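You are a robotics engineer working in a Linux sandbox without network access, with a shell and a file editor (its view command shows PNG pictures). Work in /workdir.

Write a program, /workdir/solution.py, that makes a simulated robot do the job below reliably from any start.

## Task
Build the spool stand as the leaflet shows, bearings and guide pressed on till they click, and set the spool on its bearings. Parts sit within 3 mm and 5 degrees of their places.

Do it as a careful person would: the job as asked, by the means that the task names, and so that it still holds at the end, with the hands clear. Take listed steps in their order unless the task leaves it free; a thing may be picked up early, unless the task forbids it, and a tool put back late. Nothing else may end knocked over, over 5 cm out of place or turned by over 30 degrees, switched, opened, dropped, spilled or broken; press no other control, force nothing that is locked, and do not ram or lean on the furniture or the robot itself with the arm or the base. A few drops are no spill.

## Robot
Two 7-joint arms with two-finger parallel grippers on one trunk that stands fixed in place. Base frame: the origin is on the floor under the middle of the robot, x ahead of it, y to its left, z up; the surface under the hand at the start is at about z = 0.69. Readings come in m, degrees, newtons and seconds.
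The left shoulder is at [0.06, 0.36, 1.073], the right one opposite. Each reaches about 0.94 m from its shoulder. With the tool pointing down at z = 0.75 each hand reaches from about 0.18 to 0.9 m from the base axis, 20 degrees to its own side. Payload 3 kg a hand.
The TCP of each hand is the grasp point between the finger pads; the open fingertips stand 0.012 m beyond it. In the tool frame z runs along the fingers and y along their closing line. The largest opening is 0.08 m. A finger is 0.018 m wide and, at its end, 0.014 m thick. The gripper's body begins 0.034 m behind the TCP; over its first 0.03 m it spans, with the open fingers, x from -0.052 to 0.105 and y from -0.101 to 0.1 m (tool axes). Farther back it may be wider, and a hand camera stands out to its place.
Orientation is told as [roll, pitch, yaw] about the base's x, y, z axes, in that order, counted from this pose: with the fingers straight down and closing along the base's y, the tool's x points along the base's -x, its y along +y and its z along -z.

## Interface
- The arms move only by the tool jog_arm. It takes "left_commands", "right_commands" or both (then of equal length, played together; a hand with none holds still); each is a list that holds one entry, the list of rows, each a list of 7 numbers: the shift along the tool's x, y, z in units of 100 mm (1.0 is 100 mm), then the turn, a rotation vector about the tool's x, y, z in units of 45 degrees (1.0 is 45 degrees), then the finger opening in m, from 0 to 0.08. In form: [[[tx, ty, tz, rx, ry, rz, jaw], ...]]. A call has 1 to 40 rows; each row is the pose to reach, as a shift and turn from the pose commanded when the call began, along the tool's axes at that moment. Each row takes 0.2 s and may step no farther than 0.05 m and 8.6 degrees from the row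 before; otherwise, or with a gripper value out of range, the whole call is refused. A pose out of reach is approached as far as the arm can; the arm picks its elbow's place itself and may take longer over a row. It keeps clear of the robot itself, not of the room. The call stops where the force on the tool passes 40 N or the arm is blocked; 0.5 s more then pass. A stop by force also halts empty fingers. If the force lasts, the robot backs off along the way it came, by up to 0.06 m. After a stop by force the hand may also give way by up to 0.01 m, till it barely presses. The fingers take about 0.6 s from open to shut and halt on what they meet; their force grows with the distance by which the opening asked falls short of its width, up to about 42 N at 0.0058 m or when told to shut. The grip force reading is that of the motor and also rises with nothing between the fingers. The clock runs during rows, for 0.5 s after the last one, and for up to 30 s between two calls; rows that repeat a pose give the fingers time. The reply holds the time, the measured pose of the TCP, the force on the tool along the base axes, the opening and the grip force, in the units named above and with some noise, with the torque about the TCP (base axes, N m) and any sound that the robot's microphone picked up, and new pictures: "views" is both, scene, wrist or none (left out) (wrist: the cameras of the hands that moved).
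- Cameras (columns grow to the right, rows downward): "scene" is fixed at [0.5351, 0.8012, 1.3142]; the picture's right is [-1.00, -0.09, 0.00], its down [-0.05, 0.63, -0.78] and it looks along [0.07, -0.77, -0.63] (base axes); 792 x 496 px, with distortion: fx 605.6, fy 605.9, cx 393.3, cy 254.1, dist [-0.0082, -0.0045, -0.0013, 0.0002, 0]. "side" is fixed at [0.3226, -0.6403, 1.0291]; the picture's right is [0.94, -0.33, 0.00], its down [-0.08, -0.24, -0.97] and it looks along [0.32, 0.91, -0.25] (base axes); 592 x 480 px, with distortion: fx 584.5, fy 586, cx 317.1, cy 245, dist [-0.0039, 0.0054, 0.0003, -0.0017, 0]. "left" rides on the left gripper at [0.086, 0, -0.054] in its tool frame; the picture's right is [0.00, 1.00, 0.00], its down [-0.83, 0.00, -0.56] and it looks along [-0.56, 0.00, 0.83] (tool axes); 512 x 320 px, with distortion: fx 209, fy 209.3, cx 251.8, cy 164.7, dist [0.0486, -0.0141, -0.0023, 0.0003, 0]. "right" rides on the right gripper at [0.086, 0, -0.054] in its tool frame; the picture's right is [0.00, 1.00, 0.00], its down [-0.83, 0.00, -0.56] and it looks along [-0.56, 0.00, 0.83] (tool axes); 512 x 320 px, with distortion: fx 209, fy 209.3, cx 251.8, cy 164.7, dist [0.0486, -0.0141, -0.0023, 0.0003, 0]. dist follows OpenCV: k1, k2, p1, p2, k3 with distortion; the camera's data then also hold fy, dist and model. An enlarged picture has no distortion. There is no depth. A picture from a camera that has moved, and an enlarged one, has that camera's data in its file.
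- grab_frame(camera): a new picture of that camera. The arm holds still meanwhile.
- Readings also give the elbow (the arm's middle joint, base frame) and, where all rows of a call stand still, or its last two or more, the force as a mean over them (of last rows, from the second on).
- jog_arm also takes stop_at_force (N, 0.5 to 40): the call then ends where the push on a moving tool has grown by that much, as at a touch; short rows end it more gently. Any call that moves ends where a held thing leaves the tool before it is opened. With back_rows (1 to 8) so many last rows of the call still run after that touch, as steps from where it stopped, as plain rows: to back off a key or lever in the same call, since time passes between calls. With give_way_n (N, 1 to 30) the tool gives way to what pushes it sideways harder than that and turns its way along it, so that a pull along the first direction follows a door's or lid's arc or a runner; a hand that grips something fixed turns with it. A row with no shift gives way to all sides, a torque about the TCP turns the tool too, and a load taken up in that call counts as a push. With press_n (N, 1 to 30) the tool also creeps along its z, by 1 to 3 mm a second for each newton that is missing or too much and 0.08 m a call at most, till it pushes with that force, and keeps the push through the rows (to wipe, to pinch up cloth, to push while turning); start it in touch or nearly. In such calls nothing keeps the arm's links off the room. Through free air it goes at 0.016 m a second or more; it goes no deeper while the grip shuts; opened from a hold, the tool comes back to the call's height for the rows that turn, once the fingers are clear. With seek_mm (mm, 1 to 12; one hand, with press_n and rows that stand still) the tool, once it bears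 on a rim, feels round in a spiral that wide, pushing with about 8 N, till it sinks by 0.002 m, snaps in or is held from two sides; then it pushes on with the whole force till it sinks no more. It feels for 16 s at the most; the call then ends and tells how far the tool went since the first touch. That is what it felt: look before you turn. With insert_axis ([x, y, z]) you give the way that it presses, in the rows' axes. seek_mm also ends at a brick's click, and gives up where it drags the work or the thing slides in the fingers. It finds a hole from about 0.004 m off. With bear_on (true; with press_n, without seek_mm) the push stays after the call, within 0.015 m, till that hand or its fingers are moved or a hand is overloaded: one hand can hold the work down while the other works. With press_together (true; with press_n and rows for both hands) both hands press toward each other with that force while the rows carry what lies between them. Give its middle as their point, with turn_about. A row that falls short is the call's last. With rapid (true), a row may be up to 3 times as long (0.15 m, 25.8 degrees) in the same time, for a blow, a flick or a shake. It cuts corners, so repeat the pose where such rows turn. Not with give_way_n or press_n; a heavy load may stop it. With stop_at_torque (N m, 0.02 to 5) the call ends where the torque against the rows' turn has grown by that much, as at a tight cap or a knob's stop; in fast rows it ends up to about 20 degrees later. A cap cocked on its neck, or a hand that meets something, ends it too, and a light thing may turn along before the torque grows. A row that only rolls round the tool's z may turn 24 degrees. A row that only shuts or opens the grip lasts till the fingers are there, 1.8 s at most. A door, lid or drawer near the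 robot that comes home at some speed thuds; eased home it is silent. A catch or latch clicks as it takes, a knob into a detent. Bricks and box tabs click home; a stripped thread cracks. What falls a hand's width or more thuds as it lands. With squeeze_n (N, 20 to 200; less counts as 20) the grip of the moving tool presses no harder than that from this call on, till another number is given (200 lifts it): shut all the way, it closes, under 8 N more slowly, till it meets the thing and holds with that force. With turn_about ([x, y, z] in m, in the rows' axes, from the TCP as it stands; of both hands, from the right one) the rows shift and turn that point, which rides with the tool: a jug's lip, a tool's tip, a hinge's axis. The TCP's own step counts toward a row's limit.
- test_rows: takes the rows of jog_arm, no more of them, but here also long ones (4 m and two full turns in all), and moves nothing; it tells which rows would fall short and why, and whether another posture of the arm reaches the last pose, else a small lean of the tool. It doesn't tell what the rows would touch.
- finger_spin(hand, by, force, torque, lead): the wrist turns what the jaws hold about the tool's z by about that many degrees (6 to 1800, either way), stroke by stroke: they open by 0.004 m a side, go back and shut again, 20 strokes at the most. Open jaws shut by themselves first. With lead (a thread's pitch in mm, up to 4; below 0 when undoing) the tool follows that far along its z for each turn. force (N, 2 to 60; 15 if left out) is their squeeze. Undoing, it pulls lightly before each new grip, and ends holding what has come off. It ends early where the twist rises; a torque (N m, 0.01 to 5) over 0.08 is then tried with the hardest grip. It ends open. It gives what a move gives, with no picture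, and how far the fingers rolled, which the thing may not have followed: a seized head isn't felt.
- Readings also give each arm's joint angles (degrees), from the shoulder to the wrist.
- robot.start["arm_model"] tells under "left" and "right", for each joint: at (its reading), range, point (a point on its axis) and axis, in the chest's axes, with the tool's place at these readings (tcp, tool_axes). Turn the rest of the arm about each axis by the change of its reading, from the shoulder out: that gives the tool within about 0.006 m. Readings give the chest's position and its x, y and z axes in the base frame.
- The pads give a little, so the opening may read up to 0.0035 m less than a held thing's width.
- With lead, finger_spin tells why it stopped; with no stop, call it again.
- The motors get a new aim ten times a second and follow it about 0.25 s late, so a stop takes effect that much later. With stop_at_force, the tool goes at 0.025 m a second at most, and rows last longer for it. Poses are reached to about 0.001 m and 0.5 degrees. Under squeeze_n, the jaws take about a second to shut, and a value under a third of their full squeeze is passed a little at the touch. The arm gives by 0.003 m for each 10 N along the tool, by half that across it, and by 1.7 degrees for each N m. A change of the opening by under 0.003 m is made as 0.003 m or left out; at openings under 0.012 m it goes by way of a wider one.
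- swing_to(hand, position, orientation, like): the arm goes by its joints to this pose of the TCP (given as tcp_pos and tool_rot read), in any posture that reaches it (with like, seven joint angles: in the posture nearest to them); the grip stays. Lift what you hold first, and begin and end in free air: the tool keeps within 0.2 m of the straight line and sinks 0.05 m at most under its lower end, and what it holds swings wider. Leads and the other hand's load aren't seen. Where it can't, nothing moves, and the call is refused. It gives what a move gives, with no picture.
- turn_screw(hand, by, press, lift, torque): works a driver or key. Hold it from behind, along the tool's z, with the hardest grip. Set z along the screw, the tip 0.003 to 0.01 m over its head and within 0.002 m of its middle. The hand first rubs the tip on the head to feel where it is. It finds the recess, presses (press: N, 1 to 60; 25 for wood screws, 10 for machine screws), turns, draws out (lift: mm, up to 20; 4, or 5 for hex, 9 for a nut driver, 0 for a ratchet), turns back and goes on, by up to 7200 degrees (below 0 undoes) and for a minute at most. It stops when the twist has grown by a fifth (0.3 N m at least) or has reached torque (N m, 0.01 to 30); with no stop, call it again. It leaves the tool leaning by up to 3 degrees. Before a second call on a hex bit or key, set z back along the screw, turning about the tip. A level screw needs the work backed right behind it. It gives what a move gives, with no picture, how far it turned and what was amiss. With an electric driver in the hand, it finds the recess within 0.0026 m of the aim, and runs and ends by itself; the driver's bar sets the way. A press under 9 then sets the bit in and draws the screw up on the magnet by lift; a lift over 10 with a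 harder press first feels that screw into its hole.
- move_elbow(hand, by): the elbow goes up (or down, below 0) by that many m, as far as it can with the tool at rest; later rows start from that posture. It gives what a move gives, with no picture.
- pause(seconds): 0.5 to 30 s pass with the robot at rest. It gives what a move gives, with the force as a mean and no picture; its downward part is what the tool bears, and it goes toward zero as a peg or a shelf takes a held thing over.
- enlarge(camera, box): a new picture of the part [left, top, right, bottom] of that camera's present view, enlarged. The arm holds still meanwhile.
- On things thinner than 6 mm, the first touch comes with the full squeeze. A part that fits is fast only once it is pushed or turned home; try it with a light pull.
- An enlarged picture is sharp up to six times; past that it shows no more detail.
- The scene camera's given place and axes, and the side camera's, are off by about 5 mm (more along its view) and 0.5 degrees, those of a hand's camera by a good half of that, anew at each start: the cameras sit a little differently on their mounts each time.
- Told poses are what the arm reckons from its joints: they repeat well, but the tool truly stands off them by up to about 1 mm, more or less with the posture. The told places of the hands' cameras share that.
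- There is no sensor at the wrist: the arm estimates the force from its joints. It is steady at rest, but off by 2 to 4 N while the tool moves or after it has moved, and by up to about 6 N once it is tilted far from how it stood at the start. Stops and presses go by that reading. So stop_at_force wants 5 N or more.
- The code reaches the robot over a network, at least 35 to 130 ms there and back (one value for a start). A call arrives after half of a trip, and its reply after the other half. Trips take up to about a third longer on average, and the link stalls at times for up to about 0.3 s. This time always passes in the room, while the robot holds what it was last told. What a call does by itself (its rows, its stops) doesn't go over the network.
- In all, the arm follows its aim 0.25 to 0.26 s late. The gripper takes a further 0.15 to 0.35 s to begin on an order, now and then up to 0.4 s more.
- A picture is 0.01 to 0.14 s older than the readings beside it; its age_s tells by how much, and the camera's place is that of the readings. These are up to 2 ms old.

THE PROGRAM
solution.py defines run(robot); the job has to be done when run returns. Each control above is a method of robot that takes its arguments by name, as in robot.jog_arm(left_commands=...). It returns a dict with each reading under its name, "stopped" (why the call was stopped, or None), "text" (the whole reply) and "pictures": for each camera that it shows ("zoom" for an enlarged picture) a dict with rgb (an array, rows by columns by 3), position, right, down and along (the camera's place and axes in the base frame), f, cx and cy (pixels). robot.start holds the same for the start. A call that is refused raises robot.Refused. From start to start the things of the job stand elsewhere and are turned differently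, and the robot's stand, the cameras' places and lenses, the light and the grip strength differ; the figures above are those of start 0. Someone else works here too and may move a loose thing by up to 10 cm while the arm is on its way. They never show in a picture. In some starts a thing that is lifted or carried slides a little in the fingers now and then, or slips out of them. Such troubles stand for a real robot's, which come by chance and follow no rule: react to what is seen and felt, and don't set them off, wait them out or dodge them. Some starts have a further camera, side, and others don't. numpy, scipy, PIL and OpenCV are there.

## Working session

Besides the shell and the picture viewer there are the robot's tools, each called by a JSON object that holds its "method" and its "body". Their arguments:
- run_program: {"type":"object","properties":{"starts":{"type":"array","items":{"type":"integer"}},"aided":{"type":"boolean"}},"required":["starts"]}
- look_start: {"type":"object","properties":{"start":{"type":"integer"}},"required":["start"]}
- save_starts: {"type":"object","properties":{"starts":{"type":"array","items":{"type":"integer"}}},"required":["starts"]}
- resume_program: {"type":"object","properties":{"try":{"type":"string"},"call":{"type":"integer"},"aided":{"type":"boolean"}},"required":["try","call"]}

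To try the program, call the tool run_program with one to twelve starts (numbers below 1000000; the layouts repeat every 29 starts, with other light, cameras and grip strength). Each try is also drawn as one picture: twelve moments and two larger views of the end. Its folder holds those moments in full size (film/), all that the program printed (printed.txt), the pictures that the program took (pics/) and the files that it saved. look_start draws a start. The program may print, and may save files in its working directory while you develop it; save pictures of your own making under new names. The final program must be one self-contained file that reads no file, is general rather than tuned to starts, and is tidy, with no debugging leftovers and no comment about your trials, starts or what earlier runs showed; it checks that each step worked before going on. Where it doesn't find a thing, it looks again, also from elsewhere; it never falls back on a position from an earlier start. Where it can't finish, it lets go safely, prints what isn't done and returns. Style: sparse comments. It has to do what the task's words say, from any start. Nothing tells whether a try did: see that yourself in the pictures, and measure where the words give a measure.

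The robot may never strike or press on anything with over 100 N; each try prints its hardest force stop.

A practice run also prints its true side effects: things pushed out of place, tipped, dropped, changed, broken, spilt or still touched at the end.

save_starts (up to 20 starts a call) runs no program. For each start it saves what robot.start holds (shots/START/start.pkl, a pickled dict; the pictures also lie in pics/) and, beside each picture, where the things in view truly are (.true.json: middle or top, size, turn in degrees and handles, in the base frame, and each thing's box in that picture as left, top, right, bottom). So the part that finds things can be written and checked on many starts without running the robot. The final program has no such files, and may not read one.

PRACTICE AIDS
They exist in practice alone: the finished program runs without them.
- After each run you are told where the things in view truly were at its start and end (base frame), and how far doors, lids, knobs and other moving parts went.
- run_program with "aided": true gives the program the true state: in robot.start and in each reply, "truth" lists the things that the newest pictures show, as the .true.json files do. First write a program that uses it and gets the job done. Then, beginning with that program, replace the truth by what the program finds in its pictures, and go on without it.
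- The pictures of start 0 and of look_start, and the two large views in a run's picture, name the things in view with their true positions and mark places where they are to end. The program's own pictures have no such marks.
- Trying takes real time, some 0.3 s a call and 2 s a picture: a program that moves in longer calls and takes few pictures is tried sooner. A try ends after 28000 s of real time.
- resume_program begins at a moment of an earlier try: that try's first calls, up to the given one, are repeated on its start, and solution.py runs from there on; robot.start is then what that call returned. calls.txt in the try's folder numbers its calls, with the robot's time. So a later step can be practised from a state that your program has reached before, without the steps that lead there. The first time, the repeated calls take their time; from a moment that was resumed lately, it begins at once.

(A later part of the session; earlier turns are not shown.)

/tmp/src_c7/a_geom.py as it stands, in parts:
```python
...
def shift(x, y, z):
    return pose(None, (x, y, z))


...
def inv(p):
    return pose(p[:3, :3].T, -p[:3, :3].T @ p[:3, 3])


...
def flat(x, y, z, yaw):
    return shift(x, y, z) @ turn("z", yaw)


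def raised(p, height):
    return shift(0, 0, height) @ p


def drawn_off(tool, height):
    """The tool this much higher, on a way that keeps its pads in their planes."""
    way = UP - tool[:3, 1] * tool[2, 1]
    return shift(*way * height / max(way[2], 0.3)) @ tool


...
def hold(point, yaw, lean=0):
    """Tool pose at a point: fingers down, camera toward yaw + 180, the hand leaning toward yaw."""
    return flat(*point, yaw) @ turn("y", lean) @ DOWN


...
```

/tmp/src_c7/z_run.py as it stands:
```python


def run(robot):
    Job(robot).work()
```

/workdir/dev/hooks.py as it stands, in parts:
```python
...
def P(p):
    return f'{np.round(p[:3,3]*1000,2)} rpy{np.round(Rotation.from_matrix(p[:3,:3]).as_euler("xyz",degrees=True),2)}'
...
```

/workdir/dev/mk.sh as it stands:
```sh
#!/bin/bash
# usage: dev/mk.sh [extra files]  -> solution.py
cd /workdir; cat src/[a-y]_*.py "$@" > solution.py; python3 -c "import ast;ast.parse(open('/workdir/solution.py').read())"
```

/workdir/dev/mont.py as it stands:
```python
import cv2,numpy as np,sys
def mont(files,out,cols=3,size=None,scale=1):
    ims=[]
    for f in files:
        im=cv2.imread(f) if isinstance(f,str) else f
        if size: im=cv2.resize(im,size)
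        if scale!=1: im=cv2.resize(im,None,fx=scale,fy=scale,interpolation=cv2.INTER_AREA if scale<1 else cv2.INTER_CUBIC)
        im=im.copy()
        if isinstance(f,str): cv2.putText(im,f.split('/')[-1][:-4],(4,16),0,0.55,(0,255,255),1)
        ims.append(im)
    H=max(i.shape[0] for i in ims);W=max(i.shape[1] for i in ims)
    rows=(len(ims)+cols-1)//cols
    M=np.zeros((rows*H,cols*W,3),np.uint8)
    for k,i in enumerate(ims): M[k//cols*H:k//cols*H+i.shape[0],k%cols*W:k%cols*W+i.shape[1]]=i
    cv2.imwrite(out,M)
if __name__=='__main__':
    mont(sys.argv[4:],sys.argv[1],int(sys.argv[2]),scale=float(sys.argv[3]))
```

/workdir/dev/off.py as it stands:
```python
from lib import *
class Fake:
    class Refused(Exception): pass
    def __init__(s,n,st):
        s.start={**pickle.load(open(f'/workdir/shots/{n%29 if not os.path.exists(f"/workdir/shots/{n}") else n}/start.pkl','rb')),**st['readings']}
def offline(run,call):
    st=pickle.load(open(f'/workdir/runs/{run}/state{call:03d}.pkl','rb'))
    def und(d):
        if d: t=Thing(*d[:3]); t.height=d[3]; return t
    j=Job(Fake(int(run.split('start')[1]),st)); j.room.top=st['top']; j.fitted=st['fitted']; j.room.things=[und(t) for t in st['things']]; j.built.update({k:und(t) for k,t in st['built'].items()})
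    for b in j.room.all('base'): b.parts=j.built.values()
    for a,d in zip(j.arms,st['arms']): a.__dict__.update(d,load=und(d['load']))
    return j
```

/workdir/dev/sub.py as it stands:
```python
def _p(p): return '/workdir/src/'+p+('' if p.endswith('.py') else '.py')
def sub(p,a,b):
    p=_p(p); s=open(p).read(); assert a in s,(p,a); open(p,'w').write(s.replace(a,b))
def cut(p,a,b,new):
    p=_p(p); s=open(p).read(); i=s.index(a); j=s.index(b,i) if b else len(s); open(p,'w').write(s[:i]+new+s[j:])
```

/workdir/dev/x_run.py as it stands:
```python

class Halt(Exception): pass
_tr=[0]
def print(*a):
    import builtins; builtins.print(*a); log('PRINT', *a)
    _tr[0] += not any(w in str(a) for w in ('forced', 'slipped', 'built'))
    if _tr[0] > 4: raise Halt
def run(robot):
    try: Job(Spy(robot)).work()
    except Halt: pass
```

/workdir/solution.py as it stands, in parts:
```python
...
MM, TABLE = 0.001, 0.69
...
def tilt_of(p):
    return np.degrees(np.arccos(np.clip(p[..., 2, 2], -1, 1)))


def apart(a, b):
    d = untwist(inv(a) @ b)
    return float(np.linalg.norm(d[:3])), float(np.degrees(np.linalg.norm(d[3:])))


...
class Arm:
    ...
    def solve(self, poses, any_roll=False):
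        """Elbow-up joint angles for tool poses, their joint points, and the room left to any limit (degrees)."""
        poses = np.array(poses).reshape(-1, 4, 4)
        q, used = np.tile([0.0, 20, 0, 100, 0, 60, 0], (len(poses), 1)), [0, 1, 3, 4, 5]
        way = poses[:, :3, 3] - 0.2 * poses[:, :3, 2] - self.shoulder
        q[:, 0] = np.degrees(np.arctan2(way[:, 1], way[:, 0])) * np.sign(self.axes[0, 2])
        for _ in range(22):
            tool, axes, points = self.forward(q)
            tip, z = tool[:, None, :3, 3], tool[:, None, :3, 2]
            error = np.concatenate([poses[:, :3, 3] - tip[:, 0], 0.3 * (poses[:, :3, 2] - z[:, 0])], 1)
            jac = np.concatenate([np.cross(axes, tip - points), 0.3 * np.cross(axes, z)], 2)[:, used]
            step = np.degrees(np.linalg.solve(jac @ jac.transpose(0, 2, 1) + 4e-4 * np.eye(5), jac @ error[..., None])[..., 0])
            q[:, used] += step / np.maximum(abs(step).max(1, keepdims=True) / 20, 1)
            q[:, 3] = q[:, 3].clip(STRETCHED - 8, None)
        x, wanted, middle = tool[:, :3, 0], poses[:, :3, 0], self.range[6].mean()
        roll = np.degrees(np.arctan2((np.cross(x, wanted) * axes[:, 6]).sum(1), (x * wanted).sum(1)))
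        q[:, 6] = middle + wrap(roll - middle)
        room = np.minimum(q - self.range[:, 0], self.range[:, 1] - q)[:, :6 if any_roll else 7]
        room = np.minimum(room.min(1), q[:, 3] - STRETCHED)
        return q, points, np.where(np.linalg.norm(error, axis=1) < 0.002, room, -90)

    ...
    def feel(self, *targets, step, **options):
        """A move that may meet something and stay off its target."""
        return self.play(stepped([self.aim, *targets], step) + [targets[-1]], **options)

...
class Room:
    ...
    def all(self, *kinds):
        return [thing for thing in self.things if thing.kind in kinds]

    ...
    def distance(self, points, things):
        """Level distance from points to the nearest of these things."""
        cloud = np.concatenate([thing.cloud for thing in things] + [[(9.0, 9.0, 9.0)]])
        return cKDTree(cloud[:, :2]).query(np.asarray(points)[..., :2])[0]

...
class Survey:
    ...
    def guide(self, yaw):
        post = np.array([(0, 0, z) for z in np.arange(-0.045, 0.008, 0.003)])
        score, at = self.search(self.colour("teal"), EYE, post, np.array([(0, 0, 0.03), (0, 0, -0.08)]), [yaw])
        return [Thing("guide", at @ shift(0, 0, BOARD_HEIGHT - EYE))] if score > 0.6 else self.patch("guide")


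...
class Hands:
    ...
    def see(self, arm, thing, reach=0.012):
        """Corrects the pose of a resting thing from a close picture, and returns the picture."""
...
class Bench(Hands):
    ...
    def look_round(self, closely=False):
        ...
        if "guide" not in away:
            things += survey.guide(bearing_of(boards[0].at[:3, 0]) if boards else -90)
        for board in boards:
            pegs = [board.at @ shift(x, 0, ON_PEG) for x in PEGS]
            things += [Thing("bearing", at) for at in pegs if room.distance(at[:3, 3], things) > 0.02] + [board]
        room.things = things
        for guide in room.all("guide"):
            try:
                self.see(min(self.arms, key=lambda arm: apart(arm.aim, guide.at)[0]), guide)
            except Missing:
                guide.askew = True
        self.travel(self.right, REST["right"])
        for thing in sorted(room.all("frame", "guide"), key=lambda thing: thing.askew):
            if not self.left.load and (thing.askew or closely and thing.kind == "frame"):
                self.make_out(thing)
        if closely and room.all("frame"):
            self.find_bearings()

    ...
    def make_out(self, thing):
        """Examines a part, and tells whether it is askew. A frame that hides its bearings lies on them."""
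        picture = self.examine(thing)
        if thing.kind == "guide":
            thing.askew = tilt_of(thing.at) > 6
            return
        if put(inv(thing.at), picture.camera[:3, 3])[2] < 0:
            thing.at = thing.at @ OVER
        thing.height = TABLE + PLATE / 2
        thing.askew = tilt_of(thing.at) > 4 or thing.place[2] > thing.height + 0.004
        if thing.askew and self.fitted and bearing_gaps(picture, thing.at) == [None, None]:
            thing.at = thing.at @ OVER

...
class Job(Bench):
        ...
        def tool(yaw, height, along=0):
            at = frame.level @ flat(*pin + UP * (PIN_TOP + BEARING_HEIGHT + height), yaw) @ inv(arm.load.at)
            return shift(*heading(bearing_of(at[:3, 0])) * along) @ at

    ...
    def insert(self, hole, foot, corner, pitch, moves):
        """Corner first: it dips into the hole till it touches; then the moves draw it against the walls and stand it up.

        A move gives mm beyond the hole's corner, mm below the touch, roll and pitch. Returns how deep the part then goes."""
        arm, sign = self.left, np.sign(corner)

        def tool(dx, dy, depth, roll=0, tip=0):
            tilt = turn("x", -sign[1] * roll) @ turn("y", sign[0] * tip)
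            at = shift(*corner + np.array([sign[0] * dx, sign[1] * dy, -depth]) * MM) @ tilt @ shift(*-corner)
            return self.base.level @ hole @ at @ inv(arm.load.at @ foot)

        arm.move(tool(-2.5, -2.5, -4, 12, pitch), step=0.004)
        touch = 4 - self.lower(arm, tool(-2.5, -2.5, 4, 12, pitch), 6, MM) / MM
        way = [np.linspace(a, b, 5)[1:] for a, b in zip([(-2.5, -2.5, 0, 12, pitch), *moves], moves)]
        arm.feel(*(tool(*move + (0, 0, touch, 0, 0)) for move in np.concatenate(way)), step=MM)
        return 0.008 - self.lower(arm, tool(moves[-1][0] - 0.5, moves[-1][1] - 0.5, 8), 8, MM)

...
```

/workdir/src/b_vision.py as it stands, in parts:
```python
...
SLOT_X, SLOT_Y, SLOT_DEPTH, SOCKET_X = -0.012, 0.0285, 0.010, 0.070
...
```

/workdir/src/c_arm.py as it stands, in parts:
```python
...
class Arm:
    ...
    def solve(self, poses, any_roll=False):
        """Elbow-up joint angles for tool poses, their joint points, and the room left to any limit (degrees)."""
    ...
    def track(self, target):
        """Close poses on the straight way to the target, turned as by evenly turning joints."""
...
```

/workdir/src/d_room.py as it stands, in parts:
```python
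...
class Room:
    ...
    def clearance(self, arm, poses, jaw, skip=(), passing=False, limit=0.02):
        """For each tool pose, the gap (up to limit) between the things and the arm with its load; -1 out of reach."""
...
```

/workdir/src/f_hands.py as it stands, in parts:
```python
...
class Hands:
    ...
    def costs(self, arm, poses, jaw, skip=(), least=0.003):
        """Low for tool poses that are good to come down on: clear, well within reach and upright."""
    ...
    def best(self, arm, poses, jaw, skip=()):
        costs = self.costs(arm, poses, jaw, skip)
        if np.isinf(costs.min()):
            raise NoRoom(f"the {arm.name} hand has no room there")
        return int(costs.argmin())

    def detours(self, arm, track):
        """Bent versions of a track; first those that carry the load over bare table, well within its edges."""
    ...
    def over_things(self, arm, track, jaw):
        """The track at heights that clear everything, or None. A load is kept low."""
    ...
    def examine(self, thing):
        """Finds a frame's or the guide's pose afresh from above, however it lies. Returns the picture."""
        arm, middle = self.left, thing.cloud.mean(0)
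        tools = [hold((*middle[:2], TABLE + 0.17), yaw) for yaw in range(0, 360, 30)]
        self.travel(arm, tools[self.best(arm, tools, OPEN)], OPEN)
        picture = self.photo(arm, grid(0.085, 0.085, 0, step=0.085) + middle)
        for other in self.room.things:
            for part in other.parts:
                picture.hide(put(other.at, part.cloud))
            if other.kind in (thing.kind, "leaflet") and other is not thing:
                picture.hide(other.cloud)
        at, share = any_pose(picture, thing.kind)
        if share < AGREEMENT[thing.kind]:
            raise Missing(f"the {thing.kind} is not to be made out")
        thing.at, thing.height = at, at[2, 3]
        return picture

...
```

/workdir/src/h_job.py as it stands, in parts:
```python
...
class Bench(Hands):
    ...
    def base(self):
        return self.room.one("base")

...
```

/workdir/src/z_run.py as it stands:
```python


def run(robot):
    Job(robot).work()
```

```bash
cd /workdir/dev; cat > t_hit.py <<'E'
from off import *
j=offline('046_start26',310); arm=j.left
holes = [flat(SOCKET_X, 0, 0, yaw) for yaw in (0, 180)]
print(j.costs(arm, [j.base.level @ hole @ inv(arm.load.at) for hole in holes], 0.03, [j.base]))
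hole = holes[j.best(arm, [j.base.level @ hole @ inv(arm.load.at) for hole in holes], 0.03, [j.base])]
toward = np.sign(inv(j.base.level @ hole)[:3, :3] @ (arm.shoulder - j.base.place))
target=j.base.level @ raised(hole @ shift(0, -0.016 * toward[1], 0), 0.016) @ inv(arm.load.at)
print(P(target))
straight=arm.track(target)
for tr in j.detours(arm,straight)+[straight]:
    print(j.over_things(arm,tr,arm.width) is not None)
    for h in (0,0.05,0.1,0.2):
        t=np.array([raised(p,h) for p in tr]); print(h,np.round(j.room.clearance(arm,t,0.01,passing=True)*1000).astype(int))
    print(np.round(arm.solve(tr,True)[2]))
print(np.round(arm.solve(straight,True)[0]))
E
python3 t_hit.py; cd ..; python3 dev/mont.py /tmp/a.png 3 1 runs/046_start25/fit10[23]_0.jpg runs/046_start26/fit128_0.jpg
```

```text
[  inf 46.32]
[739.82 221.34 784.1 ] rpy[180.   -29.9  167.49]
False
0 [   11    15    20    12    17    13     3     0     0    15    20    20    20    20    20    20    20    20    20    20 -1000 -1000 -1000 -1000 -1000]
0.05 [   20    20    20    20    20    20    20    20    20    20    20    20    20    20    20    20    20    20    20    20 -1000 -1000 -1000 -1000 -1000]
0.1 [   20    20    20    20    20    20    20    20    20    20    20    20    20    20    20    20    20    20    20    20 -1000 -1000 -1000 -1000 -1000]
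0.2 [   20    20    20    20    20    20    20    20    20    20    20    20    20    20    20    20    20 -1000 -1000 -1000 -1000 -1000 -1000 -1000 -1000]
[ 15.  17.  18.  19.  20.  21.  21.  21.  21.  20.  20.  19.  18.  17.  15.  14.  12.   9.   5.   1.  -8. -90. -90. -90. -90.]
False
0 [   11    15    20    17    16     0     0     0 -1000 -1000 -1000 -1000 -1000 -1000 -1000 -1000 -1000 -1000 -1000 -1000 -1000 -1000 -1000 -1000 -1000]
0.05 [   20    20    20    20    20    20    20    20    20 -1000 -1000 -1000 -1000 -1000 -1000 -1000 -1000 -1000 -1000 -1000 -1000 -1000 -1000 -1000 -1000]
0.1 [   20    20    20    20    20    20    20    20    20    20 -1000 -1000 -1000 -1000 -1000 -1000 -1000 -1000 -1000 -1000 -1000 -1000 -1000 -1000 -1000]
0.2 [   20    20    20    20    20    20    20    20 -1000 -1000 -1000 -1000 -1000 -1000 -1000 -1000 -1000 -1000 -1000 -1000 -1000 -1000 -1000 -1000 -1000]
[ 15.  14.  13.  12.  10.   8.   5.   1.  -3. -90. -90. -90. -90. -90. -90. -90. -90. -90. -90. -90. -90. -90. -90. -90. -90.]
False
0 [   11    15    20    12    17    13     3     0     0    15    20    20    20    20    20    20    20    20    20    20 -1000 -1000 -1000 -1000 -1000]
0.05 [   20    20    20    20    20    20    20    20    20    20    20    20    20    20    20    20    20    20    20    20 -1000 -1000 -1000 -1000 -1000]
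0.1 [   20    20    20    20    20    20    20    20    20    20    20    20    20    20    20    20    20    20    20    20 -1000 -1000 -1000 -1000 -1000]
0.2 [   20    20    20    20    20    20    20    20    20    20    20    20    20    20    20    20    20 -1000 -1000 -1000 -1000 -1000 -1000 -1000 -1000]
[ 15.  17.  18.  19.  20.  21.  21.  21.  21.  20.  20.  19.  18.  17.  15.  14.  12.   9.   5.   1.  -8. -90. -90. -90. -90.]
[[  44.   70.    0.   55.  -36.   39. -108.]
 [  43.   69.    0.   57.  -35.   42. -102.]
 [  43.   68.    0.   58.  -34.   44.  -96.]
 [  42.   67.    0.   59.  -33.   46.  -90.]
 [  41.   66.    0.   60.  -32.   49.  -85.]
 [  40.   65.    0.   61.  -30.   51.  -80.]
 [  39.   65.    0.   61.  -28.   54.  -75.]
 [  38.   64.    0.   61.  -27.   56.  -70.]
 [  37.   64.    0.   61.  -25.   59.  -66.]
 [  36.   64.    0.   60.  -23.   61.  -61.]
 [  35.   64.    0.   60.  -22.   64.  -57.]
 [  33.   64.    0.   59.  -20.   66.  -53.]
 [  32.   65.    0.   58.  -18.   69.  -48.]
 [  30.   65.    0.   57.  -17.   72.  -44.]
 [  29.   66.    0.   55.  -15.   74.  -40.]
 [  27.   66.    0.   54.  -13.   77.  -36.]
 [  26.   67.    0.   52.  -12.   80.  -32.]
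 [  24.   69.    0.   49.  -10.   83.  -28.]
 [  22.   71.    0.   45.   -9.   87.  -24.]
 [  21.   73.    0.   41.   -7.   91.  -20.]
 [  19.   78.    0.   32.   -6.   97.  -17.]
 [  17.   80.    0.   32.   -4.  101.  -13.]
 [  15.   82.    0.   32.   -3.  104.   -9.]
 [  14.   84.    0.   32.   -2.  108.   -5.]
 [  12.   80.    0.   32.   -0.  102.   -1.]]
```

```bash
cd /workdir/dev; cat > t_hit.py <<'E'
from off import *
j=offline('046_start26',310); arm=j.left
holes = [flat(SOCKET_X, 0, 0, yaw) for yaw in (0, 180)]
T=[j.base.level @ hole @ inv(arm.load.at) for hole in holes]
print(arm.range.T); q,_,room=arm.solve(T); print(q,room, j.room.clearance(arm,T,0.03,[j.base]), P(T[0]))
E
python3 t_hit.py
```

```text
[[-164.  -99. -164.    6. -164.  -33. -209.]
 [ 164.   99.  164.  174.  164.  179.  119.]]
[[  10.09   46.07    0.    112.98   -7.72   -9.   -174.49]
 [  11.64   71.46    0.     46.02   -0.44   92.42   -0.77]] [24.    6.02] [0.02 0.02] [724.59 225.53 768.1 ] rpy[180.   -29.9  -12.51]
```

```bash
cd /workdir/dev; cat >> t_hit.py <<'E'
for h in (0,0.01,0.025,0.05):
    t=drawn_off(T[0],h); q,_,room=arm.solve([t]); print(h,q,room,j.room.clearance(arm,[t],0.03,[j.base]))
E
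python3 t_hit.py
```

```text
[[-164.  -99. -164.    6. -164.  -33. -209.]
 [ 164.   99.  164.  174.  164.  179.  119.]]
[[  10.09   46.07    0.    112.98   -7.72   -9.   -174.49]
 [  11.64   71.46    0.     46.02   -0.44   92.42   -0.77]] [24.    6.02] [0.02 0.02] [724.59 225.53 768.1 ] rpy[180.   -29.9  -12.51]
0 [[  10.09   46.07    0.    112.98   -7.72   -9.   -174.49]] [24.] [0.02]
0.01 [[   9.86   44.62    0.    113.66   -9.22   -8.25 -173.18]] [24.75] [0.02]
0.025 [[   9.25   42.48    0.    114.49  -13.33   -7.01 -169.66]] [25.99] [0.02]
0.05 [[   9.7    38.91    0.    116.14  -11.46   -5.11 -171.57]] [-90.] [-1.]
```

```bash
cd /workdir/dev; cat > e1.py <<'E'
from sub import *
sub('c_arm','''        q, used = np.tile([0.0, 20, 0, 100, 0, 60, 0], (len(poses), 1)), [0, 1, 3, 4, 5]
''','''        q = np.tile([0.0, 20, 0, 100, 0, 60, 0], (len(poses), 1))
''')
sub('c_arm','for _ in range(22):','for used in [[0, 1, 3, 4, 5]] * 19 + [[0, 1, 2, 3, 4, 5]] * 4:')
sub('c_arm','''            step = np.degrees(np.linalg.solve(jac @ jac.transpose(0, 2, 1) + 4e-4 * np.eye(5), jac @ error[..., None])[..., 0])
''','''            normal = jac @ jac.transpose(0, 2, 1) + 4e-4 * np.eye(len(used))
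            step = np.degrees(np.linalg.solve(normal, jac @ error[..., None])[..., 0])
''')
sub('h_job','''        arm.feel(*(tool(*move + (0, 0, touch, 0, 0)) for move in np.concatenate(way)), step=MM)
''','''        for level in (touch, touch - 2):
            if not arm.feel(*(tool(*move + (0, 0, level, 0, 0)) for move in np.concatenate(way)), step=MM, stop_at_force=25):
                break
''')
sub('h_job','''        A move gives mm beyond the hole's corner, mm below the touch, roll and pitch. Returns how deep the part then goes."""''',
'''        A move gives mm beyond the hole's corner, mm below the touch, roll and pitch. Where they jam, the moves are
        repeated higher up. Returns how deep the part then goes."""''')
sub('h_job','''            try:
                self.see(min(self.arms, key=lambda arm: apart(arm.aim, guide.at)[0]), guide)
''','''            try:
                self.see(min(self.arms, key=lambda arm: apart(arm.aim, guide.at)[0]), guide)
                guide.askew |= room.distance(guide.place, boards) > 0.015
''')
sub('h_job','''            thing.askew = tilt_of(thing.at) > 6
''','''            thing.askew = tilt_of(thing.at) > 6
            if self.room.distance(thing.place, self.room.all("base", "board", "frame")) > 0.015:
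                thing.height = TABLE
''')
E
python3 e1.py; python3 t_hit.py; cd ..; dev/mk.sh src/z_run.py; python3 -m pyflakes solution.py
```

```text
[[-164.  -99. -164.    6. -164.  -33. -209.]
 [ 164.   99.  164.  174.  164.  179.  119.]]
[[  10.09   46.07    0.    112.98   -7.72   -9.   -174.49]
 [  11.64   71.46   -0.     46.02   -0.44   92.42   -0.77]] [24.    6.02] [0.02 0.02] [724.59 225.53 768.1 ] rpy[180.   -29.9  -12.51]
0 [[  10.09   46.07    0.    112.98   -7.72   -9.   -174.49]] [24.] [0.02]
0.01 [[   9.86   44.62    0.    113.66   -9.21   -8.25 -173.19]] [24.75] [0.02]
0.025 [[   9.24   42.48    0.04  114.5   -13.08   -7.01 -169.85]] [25.99] [0.02]
0.05 [[   8.94   38.9     1.04  116.16   -9.31   -4.98 -173.45]] [28.02] [0.02]
python3.13: No module named pyflakes
```

{"method": "run_program", "body": {"starts": [41,42,43]}}

```text
start 41: the program ran to its end; ended at 674 s after 289 calls; force stops 0; side effects: none; picture: runs/047_start41/film.png
truly, at the start (base frame, m): stand base middle [0.799, 0.036, 0.698], turned 87.0 degrees; side frame middle [0.642, 0.294, 0.699], turned -91.0 degrees; side frame middle [0.8, 0.223, 0.699], turned 61.0 degrees; sample spool middle [0.748, -0.149, 0.766], turned 13.0 degrees; ball bearing middle [0.626, 0.012, 0.705], turned -89.0 degrees; ball bearing middle [0.627, -0.041, 0.705], turned -89.0 degrees; ball bearing middle [0.628, -0.094, 0.705], turned -89.0 degrees; ball bearing middle [0.629, -0.147, 0.705], turned -89.0 degrees; filament guide middle [0.63, -0.2, 0.733], turned -89.0 degrees; peg board middle [0.628, -0.094, 0.699], turned -89.0 degrees; spool cradle middle [0.748, -0.149, 0.698], turned 13.0 degrees
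truly, at the end (base frame, m): stand base middle [0.671, 0.165, 0.698], turned 94.0 degrees; side frame middle [0.649, 0.151, 0.721], turned 94.0 degrees; side frame middle [0.696, 0.154, 0.721], turned -86.0 degrees; sample spool middle [0.672, 0.153, 0.793], turned 94.0 degrees; ball bearing middle [0.655, 0.109, 0.724], turned 94.0 degrees; ball bearing middle [0.65, 0.193, 0.724], turned 93.0 degrees; ball bearing middle [0.689, 0.196, 0.724], turned 93.0 degrees; ball bearing middle [0.695, 0.112, 0.724], turned 94.0 degrees; filament guide middle [0.666, 0.235, 0.735], turned -86.0 degrees
The stand is built and carries the spool.

start 42: the program ran to its end; ended at 378 s after 161 calls; force stops 0; side effects: none; picture: runs/047_start42/film.png
truly, at the start (base frame, m): stand base middle [0.798, -0.075, 0.698], turned -147.0 degrees; side frame middle [0.601, 0.175, 0.699], turned -93.0 degrees; side frame middle [0.748, 0.109, 0.699], turned -135.0 degrees; sample spool middle [0.775, -0.268, 0.766], turned -9.0 degrees; ball bearing middle [0.619, -0.03, 0.705], turned -87.0 degrees; ball bearing middle [0.623, -0.083, 0.705], turned -87.0 degrees; ball bearing middle [0.626, -0.136, 0.705], turned -87.0 degrees; ball bearing middle [0.629, -0.189, 0.705], turned -87.0 degrees; filament guide middle [0.632, -0.242, 0.733], turned -87.0 degrees; peg board middle [0.626, -0.136, 0.699], turned -87.0 degrees; spool cradle middle [0.775, -0.268, 0.698], turned -9.0 degrees
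truly, at the end (base frame, m): stand base middle [0.798, -0.075, 0.698], turned -147.0 degrees; side frame middle [0.648, 0.37, 0.699], turned -90.0 degrees; side frame middle [0.847, 0.114, 0.699], turned -135.0 degrees; sample spool middle [0.775, -0.268, 0.766], turned -9.0 degrees; ball bearing middle [0.619, -0.03, 0.705], turned -87.0 degrees; ball bearing middle [0.623, -0.083, 0.705], turned -87.0 degrees; ball bearing middle [0.626, -0.136, 0.705], turned -87.0 degrees; ball bearing middle [0.629, -0.189, 0.705], turned -87.0 degrees; filament guide middle [0.632, -0.242, 0.733], turned -87.0 degrees
the first frame: the frame is not where it was
the first frame: the left hand has no room there
the first frame: the left hand has no room there
the first frame: the left hand has no room there
the first frame: the left hand has no room there
the first frame: the left hand has no room there
the first frame: the left hand has no room there
the first frame: the left hand has no room there
the first frame: the left hand has no room there
Not done: the first frame, the second frame, the guide, the spool

start 43: the program ran to its end; ended at 1829 s after 773 calls; force stops 0; side effects: none; picture: runs/047_start43/film.png
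truly, at the start (base frame, m): stand base middle [0.743, -0.064, 0.698], turned -143.0 degrees; side frame middle [0.575, 0.138, 0.699], turned -79.0 degrees; side frame middle [0.809, 0.137, 0.699], turned -127.0 degrees; sample spool middle [0.776, -0.228, 0.766], turned -16.0 degrees; ball bearing middle [0.592, 0.0, 0.705], turned -95.0 degrees; ball bearing middle [0.588, -0.053, 0.705], turned -95.0 degrees; ball bearing middle [0.584, -0.106, 0.705], turned -95.0 degrees; ball bearing middle [0.58, -0.159, 0.705], turned -95.0 degrees; filament guide middle [0.575, -0.212, 0.733], turned -95.0 degrees; peg board middle [0.584, -0.106, 0.699], turned -95.0 degrees; spool cradle middle [0.776, -0.228, 0.698], turned -16.0 degrees
truly, at the end (base frame, m): stand base middle [0.716, 0.161, 0.698], turned -134.0 degrees; side frame middle [0.707, 0.186, 0.721], turned 46.0 degrees; side frame middle [0.741, 0.154, 0.721], turned -134.0 degrees; sample spool middle [0.724, 0.17, 0.793], turned -134.0 degrees; ball bearing middle [0.681, 0.153, 0.724], turned 46.0 degrees; ball bearing middle [0.739, 0.214, 0.724], turned 46.0 degrees; ball bearing middle [0.768, 0.187, 0.724], turned -134.0 degrees; ball bearing middle [0.71, 0.126, 0.724], turned -134.0 degrees; filament guide middle [0.668, 0.111, 0.735], turned -134.0 degrees
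the first frame: the frame slipped out of the left hand
the first frame: the frame slipped out of the left hand
the first frame: the frame slipped out of the left hand
the first frame: the frame slipped out of the left hand
the first frame: the frame slipped out of the left hand
the first frame: the frame slipped out of the left hand
The stand is built and carries the spool.
```

View /workdir/runs/047_start42/film.png

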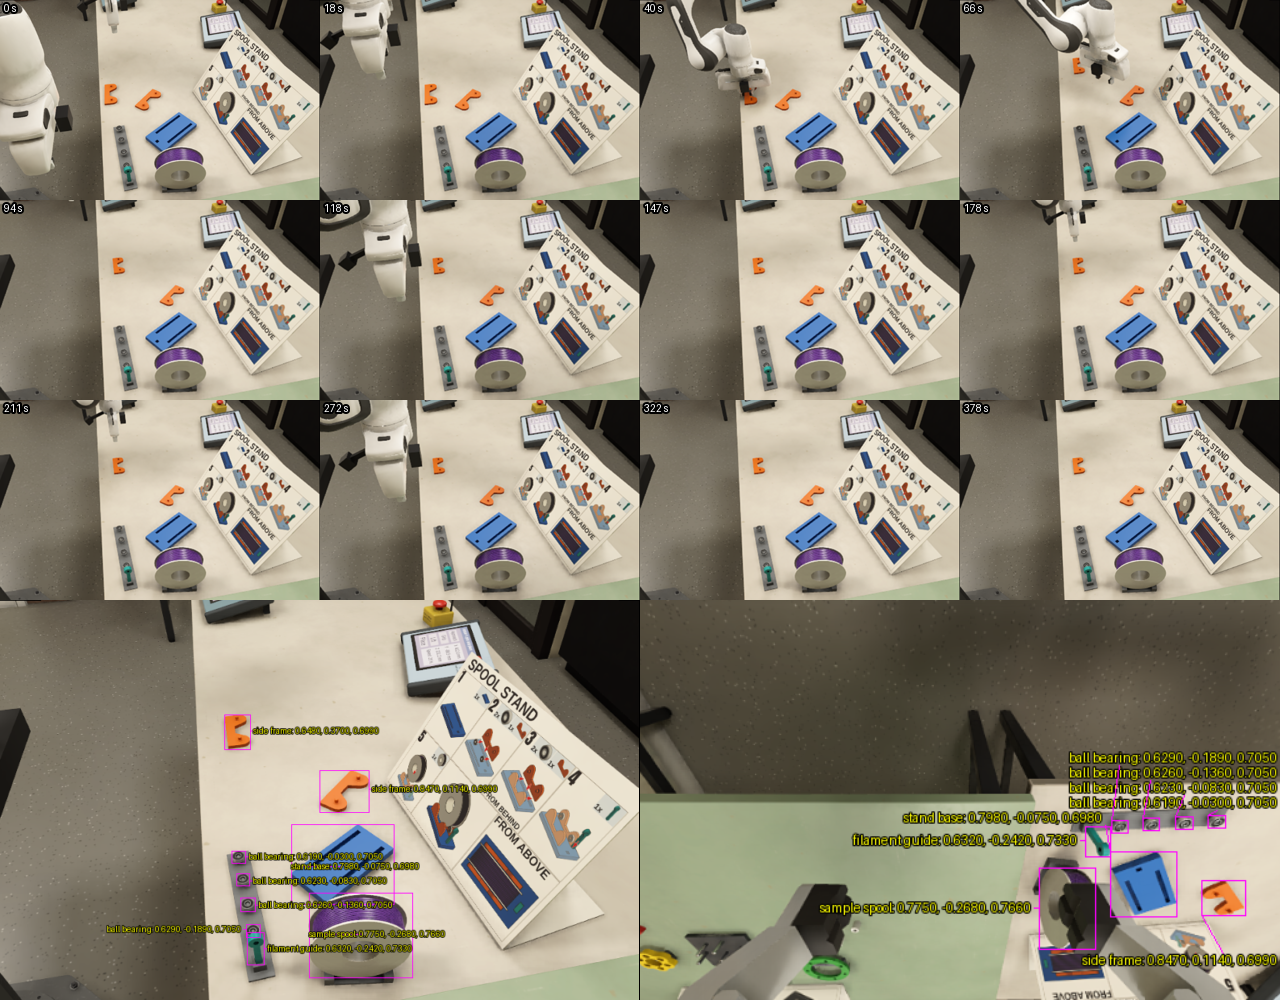

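View /workdir/runs/047_start43/film.png

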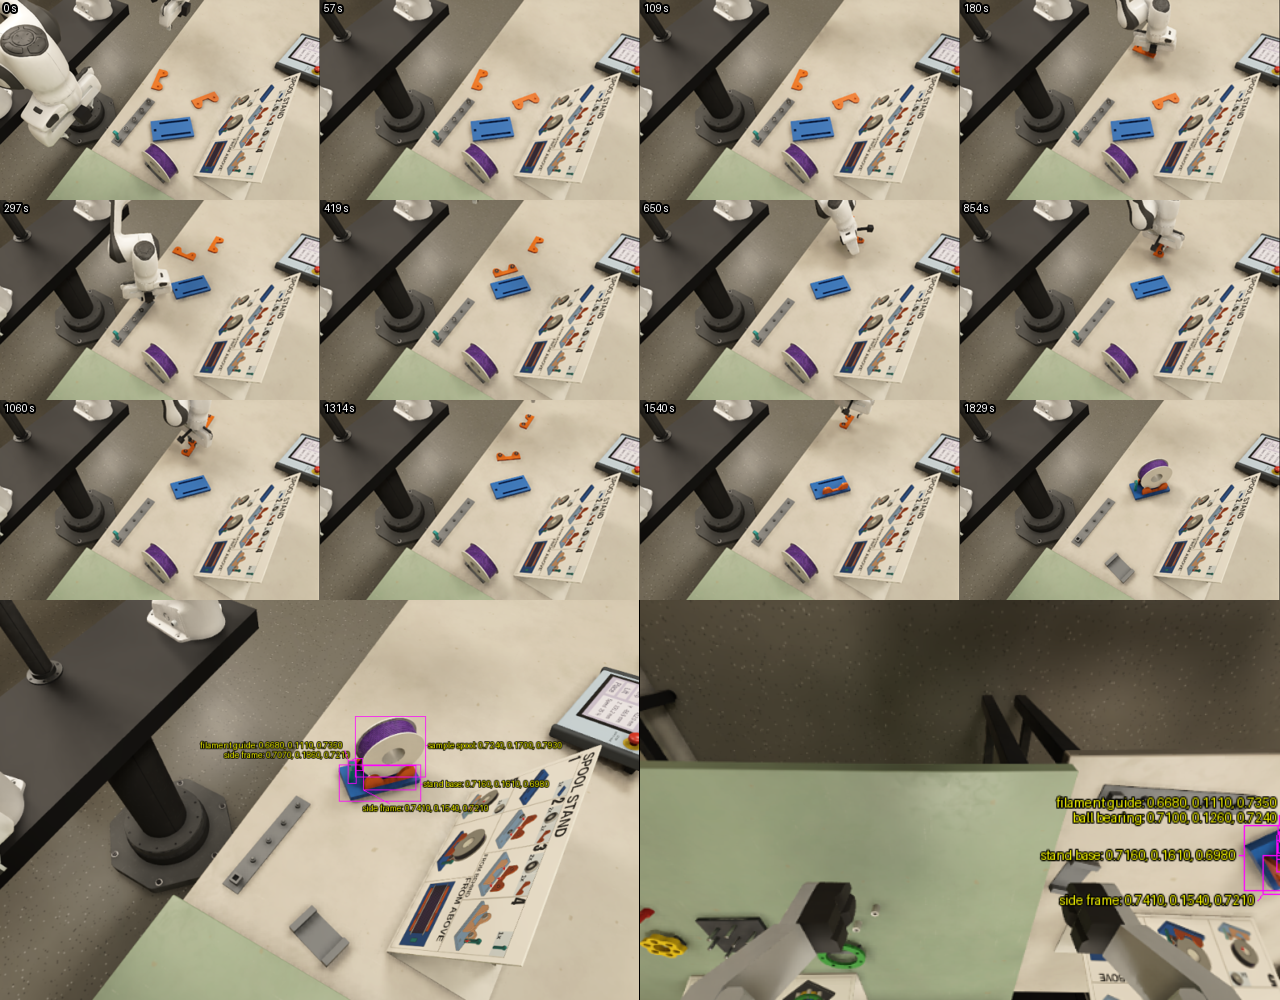

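```bash
cd /workdir/dev; ls -t | head -70 | tr '\n' ' '; cat > e1.py <<'E'
from sub import *
sub('f_hands','tools = [hold((*middle[:2], TABLE + 0.17), yaw) for yaw in range(0, 360, 30)]','tools = [hold((*middle[:2], TABLE), yaw, lean) @ shift(0, 0, -0.17) for lean in (0, 20, 40) for yaw in range(0, 360, 30)]')
E
python3 e1.py; grep -l plan_tow *.py; ls ../shots/5 ../shots/5/pics; python3 -c "
import json;print(json.dumps(json.load(open('/workdir/shots/5/pics/000_scene.true.json')))[:900])"
```

```text
e1.py t_hit.py x_hit.py t_sil.py x_sil.py off.py t_show.py t_refit.py t_side.py hooks.py t_gap2.py t_gap.py t_fp.py sub.py x_elbow.py x_rep.py sum.sh x_res.py res.sh ev.sh x_drop.py x_run.py lib.py t_any.py t_speck.py t_bear2.py t_bear.py t_x.py brief.sh t_slide.py old_push.py plot_rooms.py x_drag.py t_plan2.py rooms.pkl t_plan.py leaflets.pkl t_survey.py x_survey.py t1.py x_look.py x_ins.py last.sh x_frame.py geo4.py mk.sh x_bear.py cal2.py mounts.pkl cal1.py lib0.py col.py ba.pkl geo3.py geo2.py geo1.py mont.py t_slide.py
../shots/5:
pics
start.pkl

../shots/5/pics:
000_left.json
000_left.png
000_left.true.json
000_right.json
000_right.png
000_right.true.json
000_scene.json
000_scene.png
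000_scene.true.json
000_side.json
000_side.png
000_side.true.json
{"time_s": 0.0, "things": [{"name": "stand base", "centre": [0.816, 0.171, 0.698], "size": [0.168, 0.086, 0.016], "yaw": 132.0, "tilt": 0, "foot_top_z": [0.69, 0.706], "box": [410, 240, 529, 333]}, {"name": "side frame", "centre": [0.583, 0.298, 0.699], "size": [0.12, 0.05, 0.018], "yaw": 66.0, "tilt": 0, "foot_top_z": [0.69, 0.707], "box": [290, 217, 338, 279]}, {"name": "side frame", "centre": [0.717, 0.348, 0.699], "size": [0.12, 0.05, 0.018], "yaw": 8.0, "tilt": 0, "foot_top_z": [0.69, 0.707], "box": [353, 195, 424, 234]}, {"name": "sample spool", "centre": [0.768, -0.08, 0.766], "size": [0.14, 0.14, 0.046], "yaw": 1.0, "tilt": 90, "foot_top_z": [0.696, 0.836], "box": [429, 378, 548, 462]}, {"name": "ball bearing", "centre": [0.609, 0.132, 0.705], "size": [0.022, 0.022, 0.007], "yaw": -83.0, "tilt": 0, "foot_top_z": [0.702, 0.709], "box": [335, 317, 349, 332]}, {"name": "ball bearing
```

```bash
cd /workdir; dev/mk.sh dev/hooks.py dev/x_run.py
```

```text
(no output)
```

{"method": "run_program", "body": {"starts": [42,43], "aided": true}}

```text
start 42: the program ran to its end; ended at 828 s after 339 calls; force stops 0; side effects: none; picture: runs/048_start42/film.png
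truly, at the start (base frame, m): stand base middle [0.798, -0.075, 0.698], turned -147.0 degrees; side frame middle [0.601, 0.175, 0.699], turned -93.0 degrees; side frame middle [0.748, 0.109, 0.699], turned -135.0 degrees; sample spool middle [0.775, -0.268, 0.766], turned -9.0 degrees; ball bearing middle [0.619, -0.03, 0.705], turned -87.0 degrees; ball bearing middle [0.623, -0.083, 0.705], turned -87.0 degrees; ball bearing middle [0.626, -0.136, 0.705], turned -87.0 degrees; ball bearing middle [0.629, -0.189, 0.705], turned -87.0 degrees; filament guide middle [0.632, -0.242, 0.733], turned -87.0 degrees; peg board middle [0.626, -0.136, 0.699], turned -87.0 degrees; spool cradle middle [0.775, -0.268, 0.698], turned -9.0 degrees
truly, at the end (base frame, m): stand base middle [0.708, 0.167, 0.698], turned -139.0 degrees; side frame middle [0.733, 0.157, 0.721], turned -139.0 degrees; side frame middle [0.703, 0.192, 0.721], turned 41.0 degrees; sample spool middle [0.718, 0.174, 0.793], turned -140.0 degrees; ball bearing middle [0.762, 0.188, 0.724], turned -139.0 degrees; ball bearing middle [0.699, 0.133, 0.724], turned -139.0 degrees; ball bearing middle [0.674, 0.162, 0.724], turned -73.0 degrees; ball bearing middle [0.737, 0.217, 0.724], turned -74.0 degrees; filament guide middle [0.655, 0.122, 0.735], turned -139.0 degrees
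the guide: the left arm fell short
The stand is built and carries the spool.

start 43: the program ran to its end; ended at 1181 s after 491 calls; force stops 0; side effects: none; picture: runs/048_start43/film.png
truly, at the start (base frame, m): stand base middle [0.743, -0.064, 0.698], turned -143.0 degrees; side frame middle [0.575, 0.138, 0.699], turned -79.0 degrees; side frame middle [0.809, 0.137, 0.699], turned -127.0 degrees; sample spool middle [0.776, -0.228, 0.766], turned -16.0 degrees; ball bearing middle [0.592, 0.0, 0.705], turned -95.0 degrees; ball bearing middle [0.588, -0.053, 0.705], turned -95.0 degrees; ball bearing middle [0.584, -0.106, 0.705], turned -95.0 degrees; ball bearing middle [0.58, -0.159, 0.705], turned -95.0 degrees; filament guide middle [0.575, -0.212, 0.733], turned -95.0 degrees; peg board middle [0.584, -0.106, 0.699], turned -95.0 degrees; spool cradle middle [0.776, -0.228, 0.698], turned -16.0 degrees
truly, at the end (base frame, m): stand base middle [0.743, 0.208, 0.698], turned -132.0 degrees; side frame middle [0.768, 0.202, 0.721], turned -132.0 degrees; side frame middle [0.733, 0.232, 0.721], turned 48.0 degrees; sample spool middle [0.751, 0.217, 0.793], turned -132.0 degrees; ball bearing middle [0.793, 0.235, 0.724], turned -131.0 degrees; ball bearing middle [0.737, 0.173, 0.724], turned -131.0 degrees; ball bearing middle [0.708, 0.198, 0.724], turned 46.0 degrees; ball bearing middle [0.764, 0.261, 0.724], turned 47.0 degrees; filament guide middle [0.696, 0.156, 0.735], turned -131.0 degrees
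the first frame: the frame is not where it was
the second frame: the bearing slipped out of the left hand
the guide: the guide does not go into its socket
The stand is built and carries the spool.
```

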